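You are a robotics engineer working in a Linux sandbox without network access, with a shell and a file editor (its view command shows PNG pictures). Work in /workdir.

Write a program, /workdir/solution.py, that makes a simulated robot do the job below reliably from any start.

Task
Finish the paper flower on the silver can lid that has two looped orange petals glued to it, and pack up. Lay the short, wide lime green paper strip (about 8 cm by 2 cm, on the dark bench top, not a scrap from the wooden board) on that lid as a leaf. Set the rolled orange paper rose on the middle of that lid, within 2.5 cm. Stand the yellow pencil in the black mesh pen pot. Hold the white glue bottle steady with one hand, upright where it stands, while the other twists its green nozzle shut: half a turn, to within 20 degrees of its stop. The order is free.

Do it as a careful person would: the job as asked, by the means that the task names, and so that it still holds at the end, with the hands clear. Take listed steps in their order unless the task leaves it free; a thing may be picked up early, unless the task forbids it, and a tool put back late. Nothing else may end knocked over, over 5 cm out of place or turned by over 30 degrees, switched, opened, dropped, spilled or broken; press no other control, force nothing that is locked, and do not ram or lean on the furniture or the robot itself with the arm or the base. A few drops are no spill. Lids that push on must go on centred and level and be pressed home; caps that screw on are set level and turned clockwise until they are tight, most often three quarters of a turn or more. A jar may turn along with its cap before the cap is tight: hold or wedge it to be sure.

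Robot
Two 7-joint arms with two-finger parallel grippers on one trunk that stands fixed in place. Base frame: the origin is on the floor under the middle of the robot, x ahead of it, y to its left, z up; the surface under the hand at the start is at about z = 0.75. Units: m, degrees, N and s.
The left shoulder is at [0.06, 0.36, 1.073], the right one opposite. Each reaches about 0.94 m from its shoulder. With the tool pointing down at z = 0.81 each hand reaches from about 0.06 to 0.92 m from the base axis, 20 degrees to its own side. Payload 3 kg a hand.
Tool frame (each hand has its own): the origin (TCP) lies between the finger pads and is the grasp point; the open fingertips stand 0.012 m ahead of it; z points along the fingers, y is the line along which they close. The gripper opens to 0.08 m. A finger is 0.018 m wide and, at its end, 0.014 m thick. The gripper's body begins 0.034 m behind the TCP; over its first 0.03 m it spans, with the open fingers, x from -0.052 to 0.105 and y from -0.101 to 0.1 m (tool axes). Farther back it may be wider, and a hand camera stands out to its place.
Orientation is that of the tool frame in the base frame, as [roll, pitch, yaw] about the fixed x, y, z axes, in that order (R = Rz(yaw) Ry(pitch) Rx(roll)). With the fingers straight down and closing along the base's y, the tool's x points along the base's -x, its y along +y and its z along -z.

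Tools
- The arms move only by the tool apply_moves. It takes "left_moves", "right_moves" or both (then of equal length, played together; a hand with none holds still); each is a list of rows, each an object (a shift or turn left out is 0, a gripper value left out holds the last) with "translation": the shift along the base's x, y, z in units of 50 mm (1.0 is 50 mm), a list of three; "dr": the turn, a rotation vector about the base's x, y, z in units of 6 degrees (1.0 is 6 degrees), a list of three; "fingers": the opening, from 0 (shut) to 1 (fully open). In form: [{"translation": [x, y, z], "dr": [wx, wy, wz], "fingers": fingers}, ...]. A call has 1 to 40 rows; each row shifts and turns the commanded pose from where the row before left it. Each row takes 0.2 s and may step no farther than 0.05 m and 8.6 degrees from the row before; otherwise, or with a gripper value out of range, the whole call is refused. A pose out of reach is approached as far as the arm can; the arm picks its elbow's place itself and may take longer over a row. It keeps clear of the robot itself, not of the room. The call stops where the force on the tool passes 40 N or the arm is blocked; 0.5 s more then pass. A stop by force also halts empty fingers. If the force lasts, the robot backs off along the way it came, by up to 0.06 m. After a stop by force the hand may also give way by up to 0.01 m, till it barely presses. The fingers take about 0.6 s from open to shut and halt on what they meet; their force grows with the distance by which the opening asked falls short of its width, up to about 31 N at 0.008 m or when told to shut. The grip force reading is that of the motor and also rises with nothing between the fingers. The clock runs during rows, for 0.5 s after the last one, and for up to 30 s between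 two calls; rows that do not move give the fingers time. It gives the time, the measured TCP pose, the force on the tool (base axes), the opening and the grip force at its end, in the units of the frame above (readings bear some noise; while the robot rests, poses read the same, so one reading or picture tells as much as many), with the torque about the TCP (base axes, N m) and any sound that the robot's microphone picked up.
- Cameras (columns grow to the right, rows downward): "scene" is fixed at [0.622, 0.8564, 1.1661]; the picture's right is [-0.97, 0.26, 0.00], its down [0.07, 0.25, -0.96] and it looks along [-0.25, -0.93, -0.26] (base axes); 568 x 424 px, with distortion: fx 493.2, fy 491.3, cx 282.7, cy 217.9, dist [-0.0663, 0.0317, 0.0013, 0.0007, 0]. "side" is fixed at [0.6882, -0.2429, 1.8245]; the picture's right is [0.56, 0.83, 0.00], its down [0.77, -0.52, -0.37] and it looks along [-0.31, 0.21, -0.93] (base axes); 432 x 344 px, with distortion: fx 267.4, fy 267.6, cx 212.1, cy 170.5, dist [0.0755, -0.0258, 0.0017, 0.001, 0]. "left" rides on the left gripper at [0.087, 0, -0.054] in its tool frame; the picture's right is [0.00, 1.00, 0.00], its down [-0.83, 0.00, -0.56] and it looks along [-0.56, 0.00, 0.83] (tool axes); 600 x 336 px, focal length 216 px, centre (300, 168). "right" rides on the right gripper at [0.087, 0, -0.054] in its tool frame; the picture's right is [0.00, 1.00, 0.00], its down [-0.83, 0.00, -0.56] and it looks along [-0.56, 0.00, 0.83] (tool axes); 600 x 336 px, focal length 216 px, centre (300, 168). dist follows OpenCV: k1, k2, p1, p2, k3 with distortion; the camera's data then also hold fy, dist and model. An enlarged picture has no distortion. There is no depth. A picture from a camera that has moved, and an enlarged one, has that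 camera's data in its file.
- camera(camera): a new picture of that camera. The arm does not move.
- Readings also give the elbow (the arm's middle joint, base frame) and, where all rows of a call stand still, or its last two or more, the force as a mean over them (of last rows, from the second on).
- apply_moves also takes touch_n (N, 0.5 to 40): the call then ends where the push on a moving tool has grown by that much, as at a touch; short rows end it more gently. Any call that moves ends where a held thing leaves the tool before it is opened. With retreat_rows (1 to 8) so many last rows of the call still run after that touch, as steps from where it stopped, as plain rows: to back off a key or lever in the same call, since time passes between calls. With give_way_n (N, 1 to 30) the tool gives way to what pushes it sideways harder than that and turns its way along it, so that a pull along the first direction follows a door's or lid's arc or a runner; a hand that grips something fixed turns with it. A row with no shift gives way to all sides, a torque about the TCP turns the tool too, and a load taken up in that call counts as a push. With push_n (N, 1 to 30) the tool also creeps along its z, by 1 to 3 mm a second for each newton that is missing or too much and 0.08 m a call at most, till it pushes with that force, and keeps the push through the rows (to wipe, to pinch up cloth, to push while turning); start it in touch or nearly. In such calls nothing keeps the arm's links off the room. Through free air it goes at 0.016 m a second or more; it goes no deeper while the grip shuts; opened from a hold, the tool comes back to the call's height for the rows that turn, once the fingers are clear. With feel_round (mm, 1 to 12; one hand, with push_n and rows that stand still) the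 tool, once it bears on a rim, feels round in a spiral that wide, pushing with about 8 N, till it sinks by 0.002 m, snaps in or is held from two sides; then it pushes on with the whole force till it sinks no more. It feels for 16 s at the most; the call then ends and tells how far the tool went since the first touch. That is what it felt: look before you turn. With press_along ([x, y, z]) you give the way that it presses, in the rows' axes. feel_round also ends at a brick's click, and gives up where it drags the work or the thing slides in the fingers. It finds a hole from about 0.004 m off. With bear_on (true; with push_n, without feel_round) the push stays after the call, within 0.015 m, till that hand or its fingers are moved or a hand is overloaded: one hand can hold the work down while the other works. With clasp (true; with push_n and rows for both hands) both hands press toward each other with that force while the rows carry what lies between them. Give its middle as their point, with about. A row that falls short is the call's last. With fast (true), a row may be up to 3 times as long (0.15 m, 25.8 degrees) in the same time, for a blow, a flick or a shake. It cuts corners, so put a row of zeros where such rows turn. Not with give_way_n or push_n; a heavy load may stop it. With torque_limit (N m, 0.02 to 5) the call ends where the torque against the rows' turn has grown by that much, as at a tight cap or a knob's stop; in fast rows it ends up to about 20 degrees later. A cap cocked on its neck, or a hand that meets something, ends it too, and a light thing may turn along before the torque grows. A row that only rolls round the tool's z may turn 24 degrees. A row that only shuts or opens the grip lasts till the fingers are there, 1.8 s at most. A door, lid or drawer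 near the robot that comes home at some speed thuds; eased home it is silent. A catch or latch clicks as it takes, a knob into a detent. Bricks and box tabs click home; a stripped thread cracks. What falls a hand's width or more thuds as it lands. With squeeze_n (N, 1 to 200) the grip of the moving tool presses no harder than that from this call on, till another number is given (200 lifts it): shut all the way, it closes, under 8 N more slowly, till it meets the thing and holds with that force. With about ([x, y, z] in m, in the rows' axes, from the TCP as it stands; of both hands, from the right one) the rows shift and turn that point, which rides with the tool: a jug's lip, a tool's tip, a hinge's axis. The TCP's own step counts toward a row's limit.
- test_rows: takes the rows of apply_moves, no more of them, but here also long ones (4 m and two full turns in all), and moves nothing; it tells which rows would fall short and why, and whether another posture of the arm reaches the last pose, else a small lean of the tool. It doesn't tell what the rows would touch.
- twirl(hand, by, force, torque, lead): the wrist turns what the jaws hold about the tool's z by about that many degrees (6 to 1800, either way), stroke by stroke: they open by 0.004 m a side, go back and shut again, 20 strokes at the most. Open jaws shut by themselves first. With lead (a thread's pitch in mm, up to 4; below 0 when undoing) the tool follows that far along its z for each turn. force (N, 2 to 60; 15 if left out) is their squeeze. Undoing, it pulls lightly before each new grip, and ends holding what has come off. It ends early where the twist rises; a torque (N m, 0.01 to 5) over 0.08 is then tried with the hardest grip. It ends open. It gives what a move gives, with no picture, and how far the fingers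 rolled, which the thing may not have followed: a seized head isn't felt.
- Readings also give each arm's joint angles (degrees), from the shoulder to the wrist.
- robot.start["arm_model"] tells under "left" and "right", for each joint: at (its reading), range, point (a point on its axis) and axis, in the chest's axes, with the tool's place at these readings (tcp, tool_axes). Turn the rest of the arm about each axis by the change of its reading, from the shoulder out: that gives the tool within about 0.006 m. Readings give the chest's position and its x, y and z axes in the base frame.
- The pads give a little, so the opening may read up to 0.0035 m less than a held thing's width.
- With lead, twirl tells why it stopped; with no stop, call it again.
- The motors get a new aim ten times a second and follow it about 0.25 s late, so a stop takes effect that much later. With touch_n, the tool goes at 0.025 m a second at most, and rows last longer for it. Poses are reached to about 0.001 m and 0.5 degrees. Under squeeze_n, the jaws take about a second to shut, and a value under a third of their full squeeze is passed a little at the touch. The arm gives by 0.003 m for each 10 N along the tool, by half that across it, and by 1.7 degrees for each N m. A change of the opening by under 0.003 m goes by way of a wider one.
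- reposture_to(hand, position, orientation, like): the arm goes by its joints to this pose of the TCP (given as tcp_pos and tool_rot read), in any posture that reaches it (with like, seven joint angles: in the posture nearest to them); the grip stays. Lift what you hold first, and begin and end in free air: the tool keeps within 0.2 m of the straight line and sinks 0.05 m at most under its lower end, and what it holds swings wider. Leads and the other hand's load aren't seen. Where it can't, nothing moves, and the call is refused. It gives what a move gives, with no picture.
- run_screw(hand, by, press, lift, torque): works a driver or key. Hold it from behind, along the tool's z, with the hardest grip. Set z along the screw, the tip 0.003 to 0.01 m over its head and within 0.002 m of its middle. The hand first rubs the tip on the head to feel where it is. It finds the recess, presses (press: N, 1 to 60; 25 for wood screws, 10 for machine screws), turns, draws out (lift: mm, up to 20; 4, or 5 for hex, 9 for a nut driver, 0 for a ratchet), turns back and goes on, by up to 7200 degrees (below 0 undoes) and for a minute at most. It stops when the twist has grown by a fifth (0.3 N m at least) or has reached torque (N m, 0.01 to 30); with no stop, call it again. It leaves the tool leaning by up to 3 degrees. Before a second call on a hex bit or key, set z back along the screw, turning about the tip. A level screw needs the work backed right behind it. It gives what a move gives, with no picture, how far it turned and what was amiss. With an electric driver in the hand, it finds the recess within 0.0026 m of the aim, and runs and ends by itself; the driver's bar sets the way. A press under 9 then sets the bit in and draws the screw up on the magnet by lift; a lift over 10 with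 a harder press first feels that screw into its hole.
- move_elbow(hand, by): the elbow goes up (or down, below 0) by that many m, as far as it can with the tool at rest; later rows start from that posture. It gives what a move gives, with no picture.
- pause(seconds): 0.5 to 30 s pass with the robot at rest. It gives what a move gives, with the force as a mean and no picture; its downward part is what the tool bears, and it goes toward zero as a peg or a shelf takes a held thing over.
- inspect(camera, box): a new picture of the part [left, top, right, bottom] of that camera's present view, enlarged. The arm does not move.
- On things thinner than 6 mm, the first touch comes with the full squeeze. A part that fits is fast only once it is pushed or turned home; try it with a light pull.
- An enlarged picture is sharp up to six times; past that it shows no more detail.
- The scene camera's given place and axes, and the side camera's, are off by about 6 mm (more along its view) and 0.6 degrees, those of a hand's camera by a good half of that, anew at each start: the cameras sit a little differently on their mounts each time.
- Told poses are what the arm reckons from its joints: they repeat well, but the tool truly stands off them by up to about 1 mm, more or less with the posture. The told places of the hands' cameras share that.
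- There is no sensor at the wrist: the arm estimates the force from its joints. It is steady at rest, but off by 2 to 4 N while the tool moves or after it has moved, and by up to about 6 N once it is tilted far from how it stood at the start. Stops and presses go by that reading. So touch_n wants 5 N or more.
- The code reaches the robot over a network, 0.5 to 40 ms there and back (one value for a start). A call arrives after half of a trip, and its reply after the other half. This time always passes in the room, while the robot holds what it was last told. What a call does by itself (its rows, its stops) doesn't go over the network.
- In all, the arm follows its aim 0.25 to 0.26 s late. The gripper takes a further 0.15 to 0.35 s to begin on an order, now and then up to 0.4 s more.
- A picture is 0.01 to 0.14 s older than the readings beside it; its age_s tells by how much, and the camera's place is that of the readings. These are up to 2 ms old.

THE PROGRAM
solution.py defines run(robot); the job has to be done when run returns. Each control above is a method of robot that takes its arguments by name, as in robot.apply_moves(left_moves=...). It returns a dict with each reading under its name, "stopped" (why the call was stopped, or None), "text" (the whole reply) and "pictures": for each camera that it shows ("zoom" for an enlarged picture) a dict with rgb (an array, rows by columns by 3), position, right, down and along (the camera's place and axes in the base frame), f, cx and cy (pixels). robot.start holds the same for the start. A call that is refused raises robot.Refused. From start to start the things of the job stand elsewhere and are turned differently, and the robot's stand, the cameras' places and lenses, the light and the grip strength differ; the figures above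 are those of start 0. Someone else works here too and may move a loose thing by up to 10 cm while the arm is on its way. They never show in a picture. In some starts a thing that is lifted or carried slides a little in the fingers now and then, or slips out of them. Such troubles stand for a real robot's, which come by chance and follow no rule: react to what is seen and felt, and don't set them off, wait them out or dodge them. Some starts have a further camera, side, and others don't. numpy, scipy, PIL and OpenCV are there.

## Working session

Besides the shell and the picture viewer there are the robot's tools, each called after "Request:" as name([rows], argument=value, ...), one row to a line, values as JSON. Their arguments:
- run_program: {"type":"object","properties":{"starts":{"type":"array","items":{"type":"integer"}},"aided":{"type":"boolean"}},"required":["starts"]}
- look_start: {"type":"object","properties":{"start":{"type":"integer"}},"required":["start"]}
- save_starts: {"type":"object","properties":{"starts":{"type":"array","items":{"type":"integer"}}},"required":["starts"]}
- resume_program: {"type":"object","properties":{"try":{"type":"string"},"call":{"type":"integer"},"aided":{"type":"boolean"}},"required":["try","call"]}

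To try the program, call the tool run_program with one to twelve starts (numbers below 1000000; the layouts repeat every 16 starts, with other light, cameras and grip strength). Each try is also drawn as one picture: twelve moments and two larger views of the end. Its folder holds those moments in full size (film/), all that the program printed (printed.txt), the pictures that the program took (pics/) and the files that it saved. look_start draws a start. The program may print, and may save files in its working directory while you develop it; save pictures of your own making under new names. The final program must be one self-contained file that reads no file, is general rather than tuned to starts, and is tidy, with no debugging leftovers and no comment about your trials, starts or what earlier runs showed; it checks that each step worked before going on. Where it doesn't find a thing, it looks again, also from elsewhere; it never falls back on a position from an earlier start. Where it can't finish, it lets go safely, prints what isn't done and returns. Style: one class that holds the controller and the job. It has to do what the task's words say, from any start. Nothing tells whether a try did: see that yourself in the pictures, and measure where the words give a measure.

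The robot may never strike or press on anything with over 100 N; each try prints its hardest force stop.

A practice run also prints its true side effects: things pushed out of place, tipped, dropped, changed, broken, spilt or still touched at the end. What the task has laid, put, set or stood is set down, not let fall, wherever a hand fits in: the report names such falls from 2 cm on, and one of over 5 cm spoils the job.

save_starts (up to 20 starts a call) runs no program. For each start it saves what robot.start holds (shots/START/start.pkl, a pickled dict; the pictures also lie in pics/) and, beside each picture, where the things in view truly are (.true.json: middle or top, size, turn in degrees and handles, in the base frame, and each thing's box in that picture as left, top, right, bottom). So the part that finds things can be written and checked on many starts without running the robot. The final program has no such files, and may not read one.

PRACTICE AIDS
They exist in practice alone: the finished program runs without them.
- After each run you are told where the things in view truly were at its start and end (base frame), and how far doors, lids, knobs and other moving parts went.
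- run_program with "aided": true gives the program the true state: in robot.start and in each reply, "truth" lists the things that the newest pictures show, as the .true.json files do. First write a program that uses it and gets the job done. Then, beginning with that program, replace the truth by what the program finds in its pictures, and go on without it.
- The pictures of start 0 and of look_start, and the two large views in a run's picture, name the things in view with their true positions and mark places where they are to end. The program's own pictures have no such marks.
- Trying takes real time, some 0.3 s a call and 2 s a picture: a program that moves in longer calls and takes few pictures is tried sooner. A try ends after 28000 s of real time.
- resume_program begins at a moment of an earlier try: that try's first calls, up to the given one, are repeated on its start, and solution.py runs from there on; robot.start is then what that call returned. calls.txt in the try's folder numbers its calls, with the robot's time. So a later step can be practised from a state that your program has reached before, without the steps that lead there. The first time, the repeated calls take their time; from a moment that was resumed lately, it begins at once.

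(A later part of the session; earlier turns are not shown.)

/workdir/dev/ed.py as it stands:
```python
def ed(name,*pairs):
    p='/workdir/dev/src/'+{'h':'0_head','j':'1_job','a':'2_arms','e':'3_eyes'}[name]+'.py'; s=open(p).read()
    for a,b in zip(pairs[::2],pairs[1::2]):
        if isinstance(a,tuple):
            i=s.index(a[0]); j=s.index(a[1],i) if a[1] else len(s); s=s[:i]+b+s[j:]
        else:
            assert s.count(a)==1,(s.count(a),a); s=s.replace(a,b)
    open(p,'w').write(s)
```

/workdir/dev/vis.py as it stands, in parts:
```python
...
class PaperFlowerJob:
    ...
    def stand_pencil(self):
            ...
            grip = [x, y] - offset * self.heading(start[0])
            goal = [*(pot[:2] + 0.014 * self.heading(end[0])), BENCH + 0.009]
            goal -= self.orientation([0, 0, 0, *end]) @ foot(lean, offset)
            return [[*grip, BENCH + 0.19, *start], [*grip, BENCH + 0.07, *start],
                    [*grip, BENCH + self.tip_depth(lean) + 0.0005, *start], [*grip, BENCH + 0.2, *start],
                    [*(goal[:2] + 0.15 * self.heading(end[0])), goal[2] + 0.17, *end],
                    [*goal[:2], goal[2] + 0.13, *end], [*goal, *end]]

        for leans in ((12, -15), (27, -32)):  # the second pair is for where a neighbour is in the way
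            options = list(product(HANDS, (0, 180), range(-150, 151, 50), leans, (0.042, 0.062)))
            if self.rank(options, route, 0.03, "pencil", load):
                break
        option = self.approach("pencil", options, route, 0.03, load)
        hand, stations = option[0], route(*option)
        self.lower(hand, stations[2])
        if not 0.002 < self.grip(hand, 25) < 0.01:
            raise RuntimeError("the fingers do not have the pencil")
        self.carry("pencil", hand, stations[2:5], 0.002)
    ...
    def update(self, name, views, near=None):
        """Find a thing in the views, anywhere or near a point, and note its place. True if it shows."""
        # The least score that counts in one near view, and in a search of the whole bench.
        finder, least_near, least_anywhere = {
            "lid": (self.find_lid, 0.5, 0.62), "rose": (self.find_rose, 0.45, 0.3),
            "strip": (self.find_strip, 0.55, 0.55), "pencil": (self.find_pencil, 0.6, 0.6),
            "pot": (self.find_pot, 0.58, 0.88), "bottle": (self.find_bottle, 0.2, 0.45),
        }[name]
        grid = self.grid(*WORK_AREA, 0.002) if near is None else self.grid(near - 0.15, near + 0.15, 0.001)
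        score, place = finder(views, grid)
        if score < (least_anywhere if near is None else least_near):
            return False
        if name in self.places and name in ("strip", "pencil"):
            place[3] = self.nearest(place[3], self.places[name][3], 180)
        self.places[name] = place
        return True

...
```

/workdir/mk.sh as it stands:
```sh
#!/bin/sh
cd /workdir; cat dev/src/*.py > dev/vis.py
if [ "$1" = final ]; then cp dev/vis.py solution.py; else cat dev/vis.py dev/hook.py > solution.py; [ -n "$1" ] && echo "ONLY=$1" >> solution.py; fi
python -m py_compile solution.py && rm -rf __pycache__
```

Request:
run_program(starts=[136,137,139,140], aided=true)

```text
start 136: the program ran to its end; ended at 68 s after 45 calls; force stops 0; side effects: none; picture: runs/034_start136/film.png
truly, at the start (base frame, m): paper strip middle [0.43, -0.15, 0.75], its own corners [[0.389, -0.139, 0.75], [0.388, -0.158, 0.75], [0.471, -0.161, 0.75], [0.472, -0.142, 0.75]], 100% lying open; can lid with two petals middle [0.71, -0.069, 0.791], turned -90.0 degrees; paper rose middle [0.693, 0.087, 0.801], turned 75.0 degrees; pencil middle [0.336, 0.06, 0.753], turned 138.0 degrees; pen pot middle [0.428, 0.304, 0.799], turned 82.0 degrees; glue bottle middle [0.582, 0.056, 0.808], turned 43.0 degrees; glue nozzle middle [0.582, 0.056, 0.879], turned to 180.0 degrees (shut 0.0, open 180.0); glue bottle collar middle [0.582, 0.056, 0.861], turned 43.0 degrees; glue gun switch middle [0.62, 0.495, 0.907], slid to 0.0 (shut 0.0, open 0.012); hot glue stick middle [0.581, 0.488, 0.884], slid to 0.0 (shut 0.0, open 0.044); paper petal middle [0.744, -0.044, 0.801], its own corners [[0.725, -0.044, 0.792], [0.734, -0.061, 0.793], [0.762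, -0.044, 0.804], [0.753, -0.028, 0.804]], 100% lying open; paper petal middle [0.753, -0.066, 0.802], its own corners [[0.735, -0.06, 0.793], [0.738, -0.079, 0.792], [0.769, -0.073, 0.806], [0.766, -0.054, 0.806]], 99% lying open; ruler middle [0.735, -0.154, 0.791], turned -121.0 degrees; paper sheet middle [0.62, -0.17, 0.751], its own corners [[0.59, -0.058, 0.75], [0.567, -0.279, 0.751], [0.654, -0.285, 0.751], [0.671, -0.058, 0.75]], 100% lying open; paper strip middle [0.757, -0.179, 0.792], its own corners [[0.715, -0.171, 0.792], [0.715, -0.191, 0.792], [0.798, -0.188, 0.793], [0.798, -0.168, 0.792]], 100% lying open; paper sheet middle [0.633, 0.001, 0.75], its own corners [[0.616, 0.038, 0.75], [0.598, -0.039, 0.75], [0.652, -0.02, 0.75], [0.666, 0.026, 0.75]], 100% lying open
truly, at the end (base frame, m): paper strip middle [0.43, -0.15, 0.75], its own corners [[0.389, -0.139, 0.75], [0.388, -0.158, 0.75], [0.471, -0.161, 0.75], [0.472, -0.142, 0.75]], 100% lying open; can lid with two petals middle [0.71, -0.069, 0.791], turned -90.0 degrees; paper rose middle [0.693, 0.087, 0.801], turned 75.0 degrees; pencil middle [0.422, 0.318, 0.824], turned -68.0 degrees; pen pot middle [0.428, 0.304, 0.799], turned 82.0 degrees; glue bottle middle [0.582, 0.056, 0.808], turned 43.0 degrees; glue nozzle middle [0.582, 0.056, 0.879], turned to 180.0 degrees (shut 0.0, open 180.0); hot glue stick middle [0.581, 0.488, 0.884], slid to 0.0 (shut 0.0, open 0.044); glue gun switch middle [0.62, 0.495, 0.907], slid to 0.0 (shut 0.0, open 0.012); glue gun middle [0.671, 0.504, 0.838], turned 10.0 degrees; glue gun trigger middle [0.666, 0.503, 0.849], slid to -0.0 (shut 0.0, open 0.01); paper scrap middle [0.674, 0.25, 0.79], its own corners [[0.664, 0.257, 0.79], [0.669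, 0.244, 0.79], [0.679, 0.236, 0.79], [0.683, 0.262, 0.79]], 100% lying open; battery pack middle [0.65, 0.5, 0.761], turned 10.0 degrees; paper scrap middle [0.692, 0.225, 0.79], its own corners [[0.684, 0.261, 0.79], [0.673, 0.191, 0.79], [0.698, 0.183, 0.79], [0.714, 0.267, 0.79]], 100% lying open; tassel stand middle [0.722, 0.217, 0.838], turned -90.0 degrees; wiping cloth middle [0.699, 0.303, 0.751], its own corners [[0.626, 0.367, 0.752], [0.641, 0.23, 0.752], [0.768, 0.24, 0.751], [0.753, 0.377, 0.752]], 100% lying open
truly, parts that move: glue nozzle turns from 0 (shut) to 180 (open) degrees: 180 at the start, 180 to 180 on the way, 180 at the end; glue gun switch slides from 0 (shut) to 12 (open) mm: 0 at the start, 0 to 0 on the way, 0 at the end; hot glue stick slides from 0 (shut) to 44 (open) mm: 0 at the start, 0 to 0 on the way, 0 at the end; glue gun trigger slides from 0 (shut) to 10 (open) mm: -0 at the start, -0 to -0 on the way, -0 at the end
All done.

start 137: the program ran to its end; ended at 68 s after 45 calls; force stops 0; side effects: none; picture: runs/034_start137/film.png
truly, at the start (base frame, m): paper strip middle [0.48, -0.2, 0.75], its own corners [[0.439, -0.189, 0.75], [0.438, -0.208, 0.75], [0.521, -0.211, 0.75], [0.522, -0.192, 0.75]], 100% lying open; can lid with two petals middle [0.76, -0.119, 0.791], turned -90.0 degrees; paper rose middle [0.745, 0.02, 0.801], turned 82.0 degrees; pencil middle [0.362, -0.076, 0.753], turned -18.0 degrees; pen pot middle [0.334, 0.079, 0.799], turned -10.0 degrees; glue bottle middle [0.557, -0.141, 0.808], turned -146.0 degrees; glue nozzle middle [0.557, -0.141, 0.879], turned to 180.0 degrees (shut 0.0, open 180.0); glue bottle collar middle [0.557, -0.141, 0.861],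 turned -146.0 degrees
truly, at the end (base frame, m): paper strip middle [0.48, -0.2, 0.75], its own corners [[0.439, -0.189, 0.75], [0.438, -0.208, 0.75], [0.521, -0.211, 0.75], [0.522, -0.192, 0.75]], 100% lying open; can lid with two petals middle [0.76, -0.119, 0.791], turned -90.0 degrees; paper rose middle [0.745, 0.02, 0.801], turned 82.0 degrees; pencil middle [0.322, 0.087, 0.823], turned 138.0 degrees; pen pot middle [0.334, 0.079, 0.799], turned -10.0 degrees; glue bottle middle [0.557, -0.141, 0.808], turned -146.0 degrees; glue nozzle middle [0.557, -0.141, 0.879], turned to 180.0 degrees (shut 0.0, open 180.0); glue bottle collar middle [0.557, -0.141, 0.861], turned -146.0 degrees; paper scrap middle [0.724, 0.2, 0.79], its own corners [[0.714, 0.207, 0.79], [0.719, 0.194, 0.79], [0.729, 0.186, 0.79], [0.733, 0.212, 0.79]], 100% lying open; paper scrap middle [0.742, 0.175, 0.79], its own corners [[0.734, 0.211, 0.79], [0.723, 0.141, 0.79], [0.748, 0.133, 0.79], [0.764, 0.217, 0.79]], 100% lying open; paper sheet middle [0.683, -0.049, 0.75], its own corners [[0.666, -0.012, 0.75], [0.648, -0.089, 0.75], [0.702, -0.07, 0.75], [0.716, -0.024, 0.75]], 100% lying open; hot glue stick middle [0.631, 0.438, 0.884], slid to 0.0 (shut 0.0, open 0.044); tassel stand middle [0.772, 0.167, 0.838], turned -90.0 degrees; glue gun switch middle [0.67, 0.445, 0.907], slid to 0.0 (shut 0.0, open 0.012)
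truly, parts that move: glue nozzle turns from 0 (shut) to 180 (open) degrees: 180 at the start, 180 to 180 on the way, 180 at the end; hot glue stick slides from 0 (shut) to 44 (open) mm: 0 at the start, 0 to 0 on the way, 0 at the end; glue gun switch slides from 0 (shut) to 12 (open) mm: 0 at the start, 0 to 0 on the way, 0 at the end; glue gun trigger slides from 0 (shut) to 10 (open) mm: -0 at the start, -0 to -0 on the way, -0 at the end
All done.

start 139: the program ran to its end; ended at 66 s after 45 calls; force stops 0; side effects: none; picture: runs/034_start139/film.png
truly, at the start (base frame, m): paper strip middle [0.48, -0.2, 0.75], its own corners [[0.439, -0.189, 0.75], [0.438, -0.209, 0.75], [0.521, -0.211, 0.75], [0.522, -0.192, 0.75]], 100% lying open; can lid with two petals middle [0.759, -0.119, 0.791], turned -90.0 degrees; paper rose middle [0.694, 0.043, 0.801], turned -65.0 degrees; pencil middle [0.46, -0.025, 0.753], turned -95.0 degrees; pen pot middle [0.409, 0.241, 0.799], turned 177.0 degrees; glue bottle middle [0.549, -0.117, 0.808], turned -109.0 degrees; glue nozzle middle [0.549, -0.117, 0.879], turned to 180.0 degrees (shut 0.0, open 180.0); glue gun switch middle [0.671, 0.445, 0.907], slid to 0.0 (shut 0.0, open 0.012); hot glue stick middle [0.631, 0.438, 0.884], slid to 0.0 (shut 0.0, open 0.044); glue bottle collar middle [0.549, -0.117, 0.861], turned -109.0 degrees; tassel stand middle [0.772, 0.167, 0.838], turned -90.0 degrees; paper scrap middle [0.724, 0.2, 0.79], its own corners [[0.714, 0.206, 0.79], [0.719, 0.194, 0.79], [0.729, 0.186, 0.79], [0.733, 0.212, 0.79]], 100% lying open; paper scrap middle [0.742, 0.175, 0.79], its own corners [[0.734, 0.211, 0.79], [0.723, 0.141, 0.79], [0.748, 0.133, 0.79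], [0.764, 0.216, 0.79]], 100% lying open; glue gun middle [0.721, 0.453, 0.838], turned 10.0 degrees; glue gun trigger middle [0.716, 0.453, 0.849], slid to -0.0 (shut 0.0, open 0.01); paper scrap middle [0.818, 0.206, 0.79], its own corners [[0.813, 0.226, 0.79], [0.81, 0.191, 0.79], [0.823, 0.18, 0.79], [0.828, 0.228, 0.79]], 100% lying open
truly, at the end (base frame, m): paper strip middle [0.48, -0.2, 0.75], its own corners [[0.439, -0.189, 0.75], [0.438, -0.209, 0.75], [0.521, -0.211, 0.75], [0.522, -0.192, 0.75]], 100% lying open; can lid with two petals middle [0.759, -0.119, 0.791], turned -90.0 degrees; paper rose middle [0.694, 0.043, 0.801], turned -65.0 degrees; pencil middle [0.395, 0.249, 0.825], turned -39.0 degrees; pen pot middle [0.409, 0.241, 0.799], turned 177.0 degrees; glue bottle middle [0.549, -0.117, 0.808], turned -109.0 degrees; glue nozzle middle [0.549, -0.117, 0.879], turned to 180.0 degrees (shut 0.0, open 180.0); hot glue stick middle [0.631, 0.438, 0.884], slid to 0.0 (shut 0.0, open 0.044); glue gun middle [0.721, 0.453, 0.838], turned 10.0 degrees; glue gun trigger middle [0.716, 0.453, 0.849], slid to -0.0 (shut 0.0, open 0.01); paper scrap middle [0.724, 0.2, 0.79], its own corners [[0.714, 0.206, 0.79], [0.719, 0.194, 0.79], [0.729, 0.186, 0.79], [0.733, 0.212, 0.79]], 100% lying open; battery pack middle [0.7, 0.45, 0.761], turned 10.0 degrees; paper scrap middle [0.742, 0.175, 0.79], its own corners [[0.734, 0.211, 0.79], [0.723, 0.141, 0.79], [0.748, 0.133, 0.79], [0.764, 0.216, 0.79]], 100% lying open; water bowl middle [0.39, 0.61, 0.778], turned -90.0 degrees; tassel stand middle [0.772, 0.167, 0.838], turned -90.0 degrees; wiping cloth middle [0.749, 0.253, 0.751], its own corners [[0.676, 0.317, 0.752], [0.691, 0.18, 0.752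], [0.819, 0.189, 0.751], [0.803, 0.327, 0.752]], 100% lying open
truly, parts that move: glue nozzle turns from 0 (shut) to 180 (open) degrees: 180 at the start, 180 to 180 on the way, 180 at the end; glue gun switch slides from 0 (shut) to 12 (open) mm: 0 at the start, 0 to 0 on the way, 0 at the end; hot glue stick slides from 0 (shut) to 44 (open) mm: 0 at the start, 0 to 0 on the way, 0 at the end; glue gun trigger slides from 0 (shut) to 10 (open) mm: -0 at the start, -0 to -0 on the way, -0 at the end
All done.

start 140: the program ran to its end; ended at 218 s after 152 calls; force stops 0; side effects: none; picture: runs/034_start140/film.png
truly, at the start (base frame, m): paper strip middle [0.43, -0.2, 0.75], its own corners [[0.389, -0.189, 0.75], [0.388, -0.208, 0.75], [0.471, -0.211, 0.75], [0.472, -0.192, 0.75]], 100% lying open; can lid with two petals middle [0.71, -0.119, 0.791], turned -90.0 degrees; paper rose middle [0.641, 0.052, 0.801], turned -130.0 degrees; pencil middle [0.407, -0.114, 0.753], turned -34.0 degrees; pen pot middle [0.464, 0.27, 0.799], turned -93.0 degrees; glue bottle middle [0.349, 0.087, 0.808], turned 118.0 degrees; glue nozzle middle [0.349, 0.087, 0.879], turned to 180.0 degrees (shut 0.0, open 180.0); glue gun switch middle [0.62, 0.445, 0.907], slid to 0.0 (shut 0.0, open 0.012); hot glue stick middle [0.581, 0.438, 0.884], slid to 0.0 (shut 0.0, open 0.044); glue gun middle [0.671, 0.454, 0.838], turned 10.0 degrees; glue gun trigger middle [0.666, 0.453, 0.849], slid to -0.0 (shut 0.0, open 0.01); tassel stand middle [0.722, 0.167, 0.838], turned -90.0 degrees; paper scrap middle [0.674, 0.2, 0.79], its own corners [[0.664, 0.207, 0.79], [0.669, 0.194, 0.79], [0.679, 0.186, 0.79], [0.683, 0.212, 0.79]], 100%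 lying open; glue bottle collar middle [0.349, 0.087, 0.861], turned 118.0 degrees; paper scrap middle [0.692, 0.175, 0.79], its own corners [[0.684, 0.211, 0.79], [0.673, 0.141, 0.79], [0.698, 0.133, 0.79], [0.714, 0.217, 0.79]], 100% lying open
truly, at the end (base frame, m): paper strip middle [0.43, -0.2, 0.75], its own corners [[0.389, -0.189, 0.75], [0.388, -0.208, 0.75], [0.471, -0.211, 0.75], [0.472, -0.192, 0.75]], 100% lying open; can lid with two petals middle [0.71, -0.119, 0.791], turned -90.0 degrees; paper rose middle [0.641, 0.052, 0.801], turned -130.0 degrees; pencil middle [0.472, 0.283, 0.825], turned -121.0 degrees; pen pot middle [0.464, 0.27, 0.799], turned -93.0 degrees; glue bottle middle [0.349, 0.087, 0.808], turned 118.0 degrees; glue nozzle middle [0.349, 0.087, 0.879], turned to 180.0 degrees (shut 0.0, open 180.0); hot glue stick middle [0.581, 0.438, 0.884], slid to 0.0 (shut 0.0, open 0.044); glue gun switch middle [0.62, 0.445, 0.907], slid to 0.0 (shut 0.0, open 0.012); glue gun middle [0.671, 0.454, 0.838], turned 10.0 degrees; glue bottle collar middle [0.349, 0.087, 0.861], turned 118.0 degrees; battery pack middle [0.65, 0.45, 0.761], turned 10.0 degrees; paper scrap middle [0.674, 0.2, 0.79], its own corners [[0.664, 0.207, 0.79], [0.669, 0.194, 0.79], [0.679, 0.186, 0.79], [0.683, 0.212, 0.79]], 100% lying open; paper scrap middle [0.692, 0.175, 0.79], its own corners [[0.684, 0.211, 0.79], [0.673, 0.141, 0.79], [0.698, 0.133, 0.79], [0.714, 0.217, 0.79]], 100% lying open; wiping cloth middle [0.699, 0.253, 0.751], its own corners [[0.626, 0.317, 0.752], [0.641, 0.18, 0.752], [0.768, 0.19, 0.751], [0.753, 0.327, 0.752]], 100% lying open; tassel stand middle [0.722, 0.167, 0.838], turned -90.0 degrees
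truly, parts that move: glue nozzle turns from 0 (shut) to 180 (open) degrees: 180 at the start, 180 to 180 on the way, 180 at the end; glue gun switch slides from 0 (shut) to 12 (open) mm: 0 at the start, 0 to 0 on the way, 0 at the end; hot glue stick slides from 0 (shut) to 44 (open) mm: 0 at the start, 0 to 0 on the way, 0 at the end; glue gun trigger slides from 0 (shut) to 10 (open) mm: -0 at the start, -0 to -0 on the way, -0 at the end
Could not yet stand the pencil in the pot: stopped in row 22 (left hand): the held thing left the tool; the commanded pose is now the measured one
Could not yet stand the pencil in the pot: the pot is not where it was
All done.
```

```bash
cd /workdir && grep -h "begin pencil" runs/034_start13*/log.txt | cut -c1-120; cut -c1-170 runs/034_start140/log.txt | tail -n +10
```

```text
[21 t35] begin pencil ('left', 0, 150, 27, 0.042) [  33    0   13  115    2   92 -176] cost (2.0, 24)
[21 t35] begin pencil ('left', 0, 150, 12, 0.042) [   1   14   55  104   -4   77 -141] cost (2.3, 21)
[21 t35] begin pencil ('left', 180, 50, 12, 0.062) [ 23  -8  13 127  15  55 -68] cost (1.6, 36)
[21 t37] begin pencil ('left', 0, 150, 27, 0.042) [  39   33   16   69    0  104 -160] cost (2.0, 30)
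[23 t38] see pencil True 0.83 [  0.401  -0.109   0.75  146.273] err [-5.8  4.5] 
[25 t39] see pencil True 0.99 [  0.406  -0.114   0.75  146.239] err [-1.1  0.2] 
[27 t43] lower False dz -0.3 gap 0.0305 [0.0, 0.3, 0.9]
[28 t44] grip left 0.0056 24.9 [  0.441  -0.138   0.765 146.354  27.3  ] [0.0, 0.3, 1.0]
[30 t52] STOP apply_moves stopped in row 22 (left hand): the held thing left the tool; the commanded pose is now the measured one
[30 t52] SETBACK RuntimeError: stopped in row 22 (left hand): the held thing left the tool; the commanded pose is now the measured one ['attempt', 'stand_pencil', 'carry'
[35 t60] begin None ('left', 330) [  3  -3  13 119  -3  78 -13] cost (0.4, 38)
[37 t62] see pot True 0.98 [0.465 0.271 0.75  0.   ] err [1. 1.] 
[44 t68] begin None ('left',) [  2  -2  12 111   9 105  14] cost (2.9, 2)
[53 t78] begin None ('right',) [  5  -2  10 110   9 105  14] cost (2.9, 2)
[59 t84] see pencil True 0.99 [ 0.516  0.153  0.75  83.654] err [2.6 3.6] tilt 62
[61 t87] begin pencil ('right', 0, -150, 27, 0.042) [  9   4  35 120  24  38 -57] cost (3.3, 21)
[63 t88] see pencil True 0.83 [ 0.514  0.163  0.75  83.639] err [ 1.  13.7] tilt 62
[65 t90] see pencil True 0.99 [ 0.513  0.152  0.75  83.504] err [0.2 2.8] tilt 62
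[67 t93] lower False dz -0.3 gap 0.0297 [-0.6, -0.4, 0.9]
[68 t94] grip right 0.0059 23.8 [ 0.508  0.109  0.765 83.8   27.1  ] [-1.2, -0.8, 0.8]
[71 t103] see pot False 0.58 [0.465 0.27  0.75  0.   ] err [1. 0.] 
[73 t105] see pot False 0.46 [0.466 0.27  0.75  0.   ] err [2. 0.] 
[74 t106] SETBACK RuntimeError: the pot is not where it was ['attempt', 'stand_pencil', 'aim_at']
[77 t118] lower False dz 0.2 gap 0.0053 [-1.3, 0.2, 0.9]
[83 t128] begin None ('left',) [  2  -2  12 111   9 105  14] cost (4.4, 2)
[92 t139] begin None ('right',) [  3  -2  12 111   9 104  14] cost (4.4, 2)
[98 t146] see pot True 1.24 [0.466 0.272 0.75  0.   ] err [2. 2.] 
[101 t152] begin None ('left', 0) [  7  -3   3 118   2  78   9] cost (0.4, 37)
[103 t153] see pot True 0.95 [0.465 0.271 0.75  0.   ] err [1. 1.] 
[110 t158] begin None ('left',) [  9  -2   6 111   9 104  14] cost (5.9, 2)
[119 t170] begin None ('right',) [  4  -2  11 111   9 105  14] cost (5.9, 2)
[125 t176] see pencil True 0.99 [ 0.516  0.154  0.75  84.603] err [3.3 3.7] tilt 62
[127 t179] begin pencil ('right', 0, 150, 27, 0.042) [ 12   4  32 120  24  39 -58] cost (3.7, 18)
[129 t180] see pencil True 0.82 [ 0.514  0.161  0.75  84.034] err [ 1.5 11.5] tilt 62
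[131 t182] see pencil True 0.97 [ 0.513  0.153  0.75  83.847] err [-0.   3.2] tilt 62
[133 t185] lower False dz -0.0 gap 0.0305 [-1.9, -0.6, 0.4]
[134 t187] grip right 0.0059 24.9 [ 0.509  0.112  0.766 84.    26.7  ] [-1.7, -0.7, 0.2]
[137 t195] see pot True 1.10 [0.463 0.271 0.75  0.   ] err [-1.  1.] 
[140 t202] lower False dz -0.2 gap 0.0053 [-0.6, -1.5, 0.9]
[146 t213] begin None ('left', 30) [ -4  -7   8 124   9  75  30] cost (0.4, 36)
[148 t215] see pot True 0.75 [0.464 0.269 0.75  0.   ] err [ 0. -1.] 
[152 t218] end cpu 14
```

```bash
cd /workdir && python - <<'E'
exec(open('dev/ed.py').read())
ed('j','''        for leans in ((12, -15), (27, -32)):  # the second pair is for where a neighbour is in the way
''','''        for leans in ((12, -15), (27,)):  # the steep lean only where a neighbour is in the way
''')
ed('e','''        score, place = finder(views, grid)
        if score < (least_anywhere if near is None else least_near):
            return False
''','''        score, place = finder(views, grid)
        if score > 0 and name in self.places and np.linalg.norm(place[:2] - self.places[name][:2]) < 0.005:
            score *= 1.5  # a weaker match will do right where the thing was
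        if score < (least_anywhere if near is None else least_near):
            return False
''')
E
./mk.sh; cat dev/end.py
```

```text
import sys,glob,re,pickle,numpy as np
# last seen true places of one aided batch, relative to the lid and the pot
for f in sorted(glob.glob(f'runs/{sys.argv[1]}_*/shots.pkl'),key=lambda f:int(re.findall(r'start(\d+)',f)[0])):
    T=pickle.load(open(f,'rb'))['shots'][-1]['truth']; c=lambda n:np.array(T[n]['centre']); L=c('can lid with two petals')
    print(f.split('/')[1],'strip %.0f'%(1000*np.linalg.norm((c('paper strip')-L)[:2])),'rose %.0f'%(1000*np.linalg.norm((c('paper rose')-L)[:2])),'tilt',T['paper rose'].get('tilt'),'nozzle',T['glue nozzle'].get('now'))
```

Request:
run_program(starts=[144,147,148,153,154,159,161,166], aided=true)

```text
start 144: the program ran to its end; ended at 209 s after 138 calls; force stops 0; side effects: none; picture: runs/035_start144/film.png
truly, at the start (base frame, m): paper strip middle [0.48, -0.25, 0.75], its own corners [[0.439, -0.239, 0.75], [0.438, -0.259, 0.75], [0.521, -0.261, 0.75], [0.522, -0.242, 0.75]], 100% lying open; can lid with two petals middle [0.759, -0.169, 0.791], turned -90.0 degrees; paper rose middle [0.729, -0.002, 0.801], turned -21.0 degrees; pencil middle [0.371, -0.004, 0.753], turned -61.0 degrees; pen pot middle [0.463, 0.284, 0.799], turned 138.0 degrees; glue bottle middle [0.45, -0.311, 0.808], turned -116.0 degrees; glue nozzle middle [0.45, -0.311, 0.879], turned to 180.0 degrees (shut 0.0, open 180.0); glue bottle collar middle [0.45, -0.311, 0.861], turned -116.0 degrees
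truly, at the end (base frame, m): paper strip middle [0.743, -0.183, 0.792], its own corners [[0.754, -0.144, 0.792], [0.734, -0.144, 0.792], [0.732, -0.217, 0.793], [0.752, -0.218, 0.793]], 99% lying open; can lid with two petals middle [0.759, -0.169, 0.791], turned -90.0 degrees; paper rose middle [0.762, -0.168, 0.803], turned -32.0 degrees; pencil middle [0.466, 0.298, 0.823], turned 83.0 degrees; pen pot middle [0.463, 0.284, 0.799], turned 138.0 degrees; glue bottle middle [0.449, -0.311, 0.808], turned -116.0 degrees; glue nozzle middle [0.449, -0.311, 0.879], turned to 0.0 degrees (shut 0.0, open 180.0); water bowl middle [0.39, 0.56, 0.778], turned -90.0 degrees; glue bottle collar middle [0.449, -0.311, 0.861], turned -116.0 degrees
truly, parts that move: glue nozzle turns from 0 (shut) to 180 (open) degrees: 180 at the start, -0 to 180 on the way, 0 at the end; hot glue stick slides from 0 (shut) to 44 (open) mm: 0 at the start, 0 to 0 on the way, 0 at the end; glue gun switch slides from 0 (shut) to 12 (open) mm: 0 at the start, 0 to 0 on the way, 0 at the end; glue gun trigger slides from 0 (shut) to 10 (open) mm: -0 at the start, -0 to -0 on the way, -0 at the end
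All done.

start 147: the program ran to its end; ended at 205 s after 140 calls; force stops 0; side effects: none; picture: runs/035_start147/film.png
truly, at the start (base frame, m): paper strip middle [0.43, -0.2, 0.75], its own corners [[0.389, -0.189, 0.75], [0.388, -0.208, 0.75], [0.471, -0.211, 0.75], [0.472, -0.192, 0.75]], 100% lying open; can lid with two petals middle [0.71, -0.119, 0.791], turned -90.0 degrees; paper rose middle [0.652, 0.076, 0.801], turned -97.0 degrees; pencil middle [0.46, -0.064, 0.753], turned 117.0 degrees; pen pot middle [0.255, 0.073, 0.799], turned -28.0 degrees; glue bottle middle [0.234, -0.074, 0.808], turned -73.0 degrees; glue nozzle middle [0.234, -0.074, 0.879], turned to 180.0 degrees (shut 0.0, open 180.0); tassel stand middle [0.722, 0.167, 0.838], turned -90.0 degrees; paper scrap middle [0.692, 0.175, 0.79], its own corners [[0.684, 0.211, 0.79], [0.673, 0.141, 0.79], [0.698, 0.133, 0.79], [0.714, 0.217, 0.79]], 100% lying open; paper scrap middle [0.674, 0.2, 0.79], its own corners [[0.664, 0.207, 0.79], [0.669, 0.194, 0.79], [0.679, 0.186, 0.79], [0.683, 0.212, 0.79]], 100% lying open; paper basket middle [0.822, 0.148, 0.832], turned -110.0 degrees; paper scrap middle [0.768, 0.206, 0.79], its own corners [[0.762, 0.226, 0.79], [0.76, 0.191, 0.79], [0.773, 0.18, 0.79], [0.777, 0.228, 0.79]], 100% lying open; glue gun switch middle [0.62, 0.445, 0.907], slid to 0.0 (shut 0.0, open 0.012); long thin paper offcut middle [0.783, 0.023, 0.79], its own corners [[0.747, 0.115, 0.79], [0.814, -0.071, 0.79], [0.818, -0.07, 0.79], [0.751, 0.117, 0.79]], 100% lying open; paper scrap middle [0.813, 0.213, 0.79], its own corners [[0.78, 0.23, 0.79], [0.775, 0.183, 0.79], [0.85, 0.2, 0.79], [0.848, 0.238, 0.79]], 100% lying open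; hot glue stick middle [0.581, 0.438, 0.884], slid to 0.0 (shut 0.0, open 0.044)
truly, at the end (base frame, m): paper strip middle [0.696, -0.135, 0.793], its own corners [[0.71, -0.098, 0.792], [0.69, -0.096, 0.792], [0.683, -0.169, 0.791], [0.703, -0.171, 0.791]], 99% lying open; can lid with two petals middle [0.71, -0.119, 0.791], turned -90.0 degrees; paper rose middle [0.711, -0.119, 0.803], turned -107.0 degrees; pencil middle [0.242, 0.078, 0.823], turned 169.0 degrees; pen pot middle [0.255, 0.073, 0.799], turned -28.0 degrees; glue bottle middle [0.234, -0.073, 0.808], turned -63.0 degrees; glue nozzle middle [0.234, -0.073, 0.879], turned to 0.0 degrees (shut 0.0, open 180.0); water bowl middle [0.34, 0.61, 0.778], turned -90.0 degrees; hot glue stick middle [0.581, 0.438, 0.884], slid to 0.0 (shut 0.0, open 0.044); glue gun switch middle [0.62, 0.445, 0.907], slid to 0.0 (shut 0.0, open 0.012)
truly, parts that move: glue nozzle turns from 0 (shut) to 180 (open) degrees: 180 at the start, -0 to 180 on the way, 0 at the end; glue gun switch slides from 0 (shut) to 12 (open) mm: 0 at the start, 0 to 0 on the way, 0 at the end; hot glue stick slides from 0 (shut) to 44 (open) mm: 0 at the start, 0 to 0 on the way, 0 at the end; glue gun trigger slides from 0 (shut) to 10 (open) mm: -0 at the start, -0 to -0 on the way, -0 at the end
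All done.

start 148: the program ran to its end; ended at 239 s after 152 calls; force stops 0; side effects: none; picture: runs/035_start148/film.png
truly, at the start (base frame, m): paper strip middle [0.429, -0.2, 0.75], its own corners [[0.387, -0.194, 0.75], [0.388, -0.213, 0.75], [0.471, -0.207, 0.75], [0.47, -0.188, 0.75]], 100% lying open; can lid with two petals middle [0.709, -0.119, 0.791], turned -90.0 degrees; paper rose middle [0.685, 0.063, 0.801], turned 128.0 degrees; pencil middle [0.294, -0.046, 0.753], turned -160.0 degrees; pen pot middle [0.459, 0.274, 0.799], turned -68.0 degrees; glue bottle middle [0.446, -0.226, 0.808], turned -118.0 degrees; glue nozzle middle [0.446, -0.226, 0.879], turned to 180.0 degrees (shut 0.0, open 180.0); glue bottle collar middle [0.446, -0.226, 0.861], turned -118.0 degrees; tassel stand middle [0.722, 0.167, 0.838], turned -90.0 degrees
truly, at the end (base frame, m): paper strip middle [0.688, -0.123, 0.795], its own corners [[0.718, -0.147, 0.792], [0.726, -0.13, 0.792], [0.661, -0.1, 0.804], [0.653, -0.118, 0.804]], 97% lying open; can lid with two petals middle [0.71, -0.119, 0.791], turned -90.0 degrees; paper rose middle [0.713, -0.12, 0.803], turned 117.0 degrees; pencil middle [0.453, 0.289, 0.825], turned -65.0 degrees; pen pot middle [0.459, 0.274, 0.799], turned -68.0 degrees; glue bottle middle [0.447, -0.234, 0.808], turned -109.0 degrees; glue nozzle middle [0.447, -0.234, 0.879], turned to 0.0 degrees (shut 0.0, open 180.0); water bowl middle [0.34, 0.61, 0.778], turned -90.0 degrees; hot glue stick middle [0.581, 0.438, 0.884], slid to 0.0 (shut 0.0, open 0.044); glue gun switch middle [0.621, 0.445, 0.907], slid to 0.0 (shut 0.0, open 0.012)
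truly, parts that move: glue nozzle turns from 0 (shut) to 180 (open) degrees: 180 at the start, -0 to 180 on the way, 0 at the end; hot glue stick slides from 0 (shut) to 44 (open) mm: 0 at the start, 0 to 0 on the way, 0 at the end; glue gun switch slides from 0 (shut) to 12 (open) mm: 0 at the start, 0 to 0 on the way, 0 at the end; glue gun trigger slides from 0 (shut) to 10 (open) mm: -0 at the start, -0 to -0 on the way, -0 at the end
All done.

start 153: the program ran to its end; ended at 213 s after 138 calls; force stops 0; side effects: none; picture: runs/035_start153/film.png
truly, at the start (base frame, m): paper strip middle [0.48, -0.2, 0.75], its own corners [[0.439, -0.189, 0.75], [0.438, -0.208, 0.75], [0.521, -0.211, 0.75], [0.522, -0.192, 0.75]], 100% lying open; can lid with two petals middle [0.76, -0.119, 0.791], turned -90.0 degrees; paper rose middle [0.745, 0.02, 0.801], turned 82.0 degrees; pencil middle [0.362, -0.076, 0.753], turned -18.0 degrees; pen pot middle [0.334, 0.079, 0.799], turned -10.0 degrees; glue bottle middle [0.557, -0.141, 0.808], turned -146.0 degrees; glue nozzle middle [0.557, -0.141, 0.879], turned to 180.0 degrees (shut 0.0, open 180.0); glue gun switch middle [0.67, 0.445, 0.907], slid to 0.0 (shut 0.0, open 0.012); hot glue stick middle [0.631, 0.438, 0.884], slid to 0.0 (shut 0.0, open 0.044); glue bottle collar middle [0.557, -0.141, 0.861], turned -146.0 degrees; tassel stand middle [0.772, 0.167, 0.838], turned -90.0 degrees; paper scrap middle [0.724, 0.2, 0.79], its own corners [[0.714, 0.207, 0.79], [0.719, 0.194, 0.79], [0.729, 0.186, 0.79], [0.733, 0.212, 0.79]], 100% lying open; paper scrap middle [0.742, 0.175, 0.79], its own corners [[0.734, 0.211, 0.79], [0.723, 0.141, 0.79], [0.748, 0.133, 0.79],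 [0.764, 0.217, 0.79]], 100% lying open; glue gun middle [0.721, 0.454, 0.838], turned 10.0 degrees; glue gun trigger middle [0.716, 0.453, 0.849], slid to -0.0 (shut 0.0, open 0.01)
truly, at the end (base frame, m): paper strip middle [0.743, -0.119, 0.793], its own corners [[0.726, -0.087, 0.792], [0.712, -0.1, 0.792], [0.762, -0.154, 0.792], [0.777, -0.141, 0.792]], 100% lying open; can lid with two petals middle [0.759, -0.119, 0.791], turned -90.0 degrees; paper rose middle [0.761, -0.12, 0.803], turned 71.0 degrees; pencil middle [0.322, 0.087, 0.823], turned 137.0 degrees; pen pot middle [0.334, 0.079, 0.799], turned -10.0 degrees; glue bottle middle [0.556, -0.14, 0.808], turned -136.0 degrees; glue nozzle middle [0.556, -0.14, 0.879], turned to 0.0 degrees (shut 0.0, open 180.0); water bowl middle [0.39, 0.61, 0.778], turned -90.0 degrees
truly, parts that move: glue nozzle turns from 0 (shut) to 180 (open) degrees: 180 at the start, -0 to 180 on the way, 0 at the end; glue gun switch slides from 0 (shut) to 12 (open) mm: 0 at the start, 0 to 0 on the way, 0 at the end; hot glue stick slides from 0 (shut) to 44 (open) mm: 0 at the start, 0 to 0 on the way, 0 at the end; glue gun trigger slides from 0 (shut) to 10 (open) mm: -0 at the start, -0 to -0 on the way, -0 at the end
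All done.

start 154: the program ran to its end; ended at 229 s after 152 calls; force stops 0; side effects: none; picture: runs/035_start154/film.png
truly, at the start (base frame, m): paper strip middle [0.43, -0.2, 0.75], its own corners [[0.389, -0.189, 0.75], [0.388, -0.208, 0.75], [0.471, -0.211, 0.75], [0.472, -0.192, 0.75]], 100% lying open; can lid with two petals middle [0.71, -0.119, 0.791], turned -90.0 degrees; paper rose middle [0.665, -0.022, 0.801], turned -175.0 degrees; pencil middle [0.462, 0.033, 0.753], turned 124.0 degrees; pen pot middle [0.275, 0.046, 0.799], turned -10.0 degrees; glue bottle middle [0.49, -0.171, 0.808], turned 56.0 degrees; glue nozzle middle [0.49, -0.171, 0.879], turned to 180.0 degrees (shut 0.0, open 180.0); glue bottle collar middle [0.49, -0.171, 0.861], turned 56.0 degrees; glue gun switch middle [0.62, 0.445, 0.907], slid to 0.0 (shut 0.0, open 0.012); hot glue stick middle [0.581, 0.438, 0.884], slid to 0.0 (shut 0.0, open 0.044); tassel stand middle [0.722, 0.167, 0.838], turned -90.0 degrees
truly, at the end (base frame, m): paper strip middle [0.706, -0.136, 0.793], its own corners [[0.673, -0.151, 0.792], [0.686, -0.165, 0.793], [0.742, -0.119, 0.793], [0.73, -0.103, 0.792]], 99% lying open; can lid with two petals middle [0.71, -0.119, 0.791], turned -90.0 degrees; paper rose middle [0.712, -0.117, 0.804], turned 173.0 degrees; pencil middle [0.264, 0.058, 0.825], turned -37.0 degrees; pen pot middle [0.275, 0.046, 0.799], turned -10.0 degrees; glue bottle middle [0.49, -0.164, 0.808], turned 65.0 degrees; glue nozzle middle [0.49, -0.164, 0.879], turned to 0.0 degrees (shut 0.0, open 180.0); water bowl middle [0.34, 0.61, 0.778], turned -90.0 degrees; hot glue stick middle [0.581, 0.438, 0.884], slid to 0.0 (shut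 0.0, open 0.044)
truly, parts that move: glue nozzle turns from 0 (shut) to 180 (open) degrees: 180 at the start, -0 to 180 on the way, 0 at the end; glue gun switch slides from 0 (shut) to 12 (open) mm: 0 at the start, 0 to 0 on the way, 0 at the end; hot glue stick slides from 0 (shut) to 44 (open) mm: 0 at the start, 0 to 0 on the way, 0 at the end; glue gun trigger slides from 0 (shut) to 10 (open) mm: -0 at the start, -0 to -0 on the way, -0 at the end
All done.

start 159: the program ran to its end; ended at 211 s after 138 calls; force stops 0; side effects: none; picture: runs/035_start159/film.png
truly, at the start (base frame, m): paper strip middle [0.43, -0.2, 0.75], its own corners [[0.389, -0.189, 0.75], [0.388, -0.209, 0.75], [0.471, -0.211, 0.75], [0.472, -0.192, 0.75]], 100% lying open; can lid with two petals middle [0.709, -0.119, 0.791], turned -90.0 degrees; paper rose middle [0.697, 0.071, 0.801], turned -166.0 degrees; pencil middle [0.259, -0.052, 0.753], turned 139.0 degrees; pen pot middle [0.392, -0.069, 0.799], turned 90.0 degrees; glue bottle middle [0.45, 0.021, 0.808], turned 122.0 degrees; glue nozzle middle [0.45, 0.021, 0.879], turned to 180.0 degrees (shut 0.0, open 180.0); glue gun switch middle [0.621, 0.445, 0.907], slid to 0.0 (shut 0.0, open 0.012); hot glue stick middle [0.581, 0.438, 0.884], slid to 0.0 (shut 0.0, open 0.044); tassel stand middle [0.722, 0.167, 0.838], turned -90.0 degrees; glue bottle collar middle [0.45, 0.021, 0.861], turned 122.0 degrees; paper scrap middle [0.674, 0.2, 0.79], its own corners [[0.664, 0.206, 0.79], [0.669, 0.194, 0.79], [0.679, 0.186, 0.79], [0.683, 0.212, 0.79]], 100% lying open; paper scrap middle [0.692, 0.175, 0.79], its own corners [[0.684, 0.211, 0.79], [0.673, 0.141, 0.79], [0.698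, 0.133, 0.79], [0.714, 0.217, 0.79]], 100% lying open; flower stand middle [0.852, -0.323, 0.861], turned -90.0 degrees; ruler middle [0.735, -0.204, 0.791], turned -121.0 degrees; glue gun middle [0.671, 0.454, 0.838], turned 10.0 degrees
truly, at the end (base frame, m): paper strip middle [0.698, -0.126, 0.792], its own corners [[0.713, -0.089, 0.792], [0.694, -0.086, 0.792], [0.684, -0.16, 0.792], [0.703, -0.162, 0.792]], 100% lying open; can lid with two petals middle [0.71, -0.119, 0.791], turned -90.0 degrees; paper rose middle [0.71, -0.118, 0.803], turned 153.0 degrees; pencil middle [0.377, -0.067, 0.823], turned -172.0 degrees; pen pot middle [0.392, -0.069, 0.799], turned 90.0 degrees; glue bottle middle [0.449, 0.021, 0.808], turned 121.0 degrees; glue nozzle middle [0.449, 0.021, 0.879], turned to 0.0 degrees (shut 0.0, open 180.0); water bowl middle [0.34, 0.61, 0.778], turned -90.0 degrees; hot glue stick middle [0.581, 0.438, 0.884], slid to 0.0 (shut 0.0, open 0.044)
truly, parts that move: glue nozzle turns from 0 (shut) to 180 (open) degrees: 180 at the start, -0 to 180 on the way, 0 at the end; glue gun switch slides from 0 (shut) to 12 (open) mm: 0 at the start, 0 to 0 on the way, 0 at the end; hot glue stick slides from 0 (shut) to 44 (open) mm: 0 at the start, 0 to 0 on the way, 0 at the end; glue gun trigger slides from 0 (shut) to 10 (open) mm: -0 at the start, -0 to -0 on the way, -0 at the end
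All done.

start 161: the program ran to its end; ended at 351 s after 237 calls; force stops 0; side effects: none; picture: runs/035_start161/film.png
truly, at the start (base frame, m): paper strip middle [0.43, -0.15, 0.75], its own corners [[0.389, -0.139, 0.75], [0.388, -0.158, 0.75], [0.471, -0.161, 0.75], [0.472, -0.142, 0.75]], 100% lying open; can lid with two petals middle [0.71, -0.069, 0.791], turned -90.0 degrees; paper rose middle [0.658, 0.1, 0.801], turned 75.0 degrees; pencil middle [0.45, 0.176, 0.753], turned 3.0 degrees; pen pot middle [0.251, 0.227, 0.799], turned 166.0 degrees; glue bottle middle [0.347, 0.111, 0.808], turned 52.0 degrees; glue nozzle middle [0.347, 0.111, 0.879], turned to 180.0 degrees (shut 0.0, open 180.0); paper petal middle [0.753, -0.066, 0.802], its own corners [[0.735, -0.06, 0.793], [0.738, -0.079, 0.792], [0.769, -0.073, 0.806], [0.766, -0.054, 0.806]], 99% lying open; paper petal middle [0.744, -0.044, 0.801], its own corners [[0.725, -0.044, 0.792], [0.734, -0.061, 0.793], [0.762, -0.044, 0.804], [0.753, -0.028, 0.804]], 100% lying open; ruler middle [0.735, -0.154, 0.791], turned -121.0 degrees; glue gun switch middle [0.62, 0.495, 0.907], slid to 0.0 (shut 0.0, open 0.012); paper strip middle [0.757, -0.179, 0.792], its own corners [[0.715, -0.171, 0.792], [0.715, -0.191, 0.792], [0.798, -0.188, 0.793], [0.798, -0.168, 0.792]], 100% lying open; hot glue stick middle [0.581, 0.488, 0.884], slid to 0.0 (shut 0.0, open 0.044); paper sheet middle [0.62, -0.17, 0.751], its own corners [[0.59, -0.058, 0.75], [0.567, -0.279, 0.751], [0.654, -0.285, 0.751], [0.671, -0.058, 0.75]], 100% lying open; paper strip middle [0.78, -0.214, 0.792], its own corners [[0.802, -0.177, 0.79], [0.744, -0.237, 0.794], [0.758, -0.25, 0.794],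 [0.816, -0.191, 0.79]], 100% lying open; zigzag paper strip middle [0.821, -0.125, 0.799], its own corners [[0.786, -0.079, 0.792], [0.774, -0.185, 0.792], [0.862, -0.183, 0.81], [0.833, -0.015, 0.793]], 100% lying open
truly, at the end (base frame, m): paper strip middle [0.701, -0.085, 0.793], its own corners [[0.711, -0.082, 0.792], [0.692, -0.08, 0.792], [0.693, -0.056, 0.792], [0.713, -0.057, 0.792]], 62% lying open; can lid with two petals middle [0.717, -0.072, 0.791], turned -88.0 degrees; paper rose middle [0.722, -0.074, 0.804], turned 63.0 degrees; pencil middle [0.24, 0.236, 0.823], turned 136.0 degrees; pen pot middle [0.251, 0.227, 0.799], turned 166.0 degrees; glue bottle middle [0.346, 0.111, 0.808], turned 52.0 degrees; glue nozzle middle [0.346, 0.111, 0.879], turned to 0.0 degrees (shut 0.0, open 180.0); hot glue stick middle [0.581, 0.488, 0.884], slid to 0.0 (shut 0.0, open 0.044); water bowl middle [0.34, 0.66, 0.778], turned -90.0 degrees
truly, parts that move: glue nozzle turns from 0 (shut) to 180 (open) degrees: 180 at the start, -0 to 180 on the way, 0 at the end; glue gun switch slides from 0 (shut) to 12 (open) mm: 0 at the start, 0 to 0 on the way, 0 at the end; hot glue stick slides from 0 (shut) to 44 (open) mm: 0 at the start, 0 to 0 on the way, 0 at the end; glue gun trigger slides from 0 (shut) to 10 (open) mm: -0 at the start, -0 to -0 on the way, -0 at the end
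Could not yet stand the pencil in the pot: stopped in row 13 (left hand): the held thing left the tool; the commanded pose is now the measured one
Could not yet lay the strip on the lid: the strip does not lie on the lid
All done.

start 166: the program ran to its end; ended at 219 s after 140 calls; force stops 0; side effects: none; picture: runs/035_start166/film.png
truly, at the start (base frame, m): paper strip middle [0.43, -0.25, 0.75], its own corners [[0.389, -0.239, 0.75], [0.388, -0.259, 0.75], [0.471, -0.261, 0.75], [0.472, -0.242, 0.75]], 100% lying open; can lid with two petals middle [0.709, -0.169, 0.791], turned -90.0 degrees; paper rose middle [0.649, -0.075, 0.801], turned -8.0 degrees; pencil middle [0.274, -0.07, 0.753], turned 134.0 degrees; pen pot middle [0.314, 0.097, 0.799], turned 135.0 degrees; glue bottle middle [0.497, 0.008, 0.808], turned -107.0 degrees; glue nozzle middle [0.497, 0.008, 0.879], turned to 180.0 degrees (shut 0.0, open 180.0); hot glue stick middle [0.581, 0.388, 0.884], slid to 0.0 (shut 0.0, open 0.044); glue gun switch middle [0.621, 0.395, 0.907], slid to 0.0 (shut 0.0, open 0.012); glue bottle collar middle [0.497, 0.008, 0.861], turned -107.0 degrees; glue gun middle [0.671, 0.404, 0.838], turned 10.0 degrees; glue gun trigger middle [0.666, 0.403, 0.849], slid to -0.0 (shut 0.0, open 0.01); paper scrap middle [0.674, 0.15, 0.79], its own corners [[0.664, 0.156, 0.79], [0.669, 0.144, 0.79], [0.679, 0.136, 0.79], [0.683, 0.162, 0.79]], 100% lying open; tassel stand middle [0.722, 0.117, 0.838], turned -90.0 degrees; paper scrap middle [0.692, 0.125, 0.79], its own corners [[0.684, 0.161, 0.79], [0.673, 0.091, 0.79], [0.698, 0.083, 0.79], [0.714, 0.167, 0.79]], 100% lying open
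truly, at the end (base frame, m): paper strip middle [0.698, -0.184, 0.793], its own corners [[0.713, -0.146, 0.792], [0.694, -0.144, 0.792], [0.683, -0.217, 0.792], [0.702, -0.22, 0.792]], 100% lying open; can lid with two petals middle [0.71, -0.169, 0.791], turned -90.0 degrees; paper rose middle [0.712, -0.169, 0.803], turned -20.0 degrees; pencil middle [0.299, 0.101, 0.824], turned -16.0 degrees; pen pot middle [0.314, 0.097, 0.799], turned 135.0 degrees; glue bottle middle [0.496, 0.008, 0.808], turned -107.0 degrees; glue nozzle middle [0.496, 0.008, 0.879], turned to 0.0 degrees (shut 0.0, open 180.0); water bowl middle [0.34, 0.56, 0.778], turned -90.0 degrees
truly, parts that move: glue nozzle turns from 0 (shut) to 180 (open) degrees: 180 at the start, -0 to 180 on the way, 0 at the end; hot glue stick slides from 0 (shut) to 44 (open) mm: 0 at the start, 0 to 0 on the way, 0 at the end; glue gun switch slides from 0 (shut) to 12 (open) mm: 0 at the start, 0 to 0 on the way, 0 at the end; glue gun trigger slides from 0 (shut) to 10 (open) mm: -0 at the start, -0 to -0 on the way, -0 at the end
All done.
```

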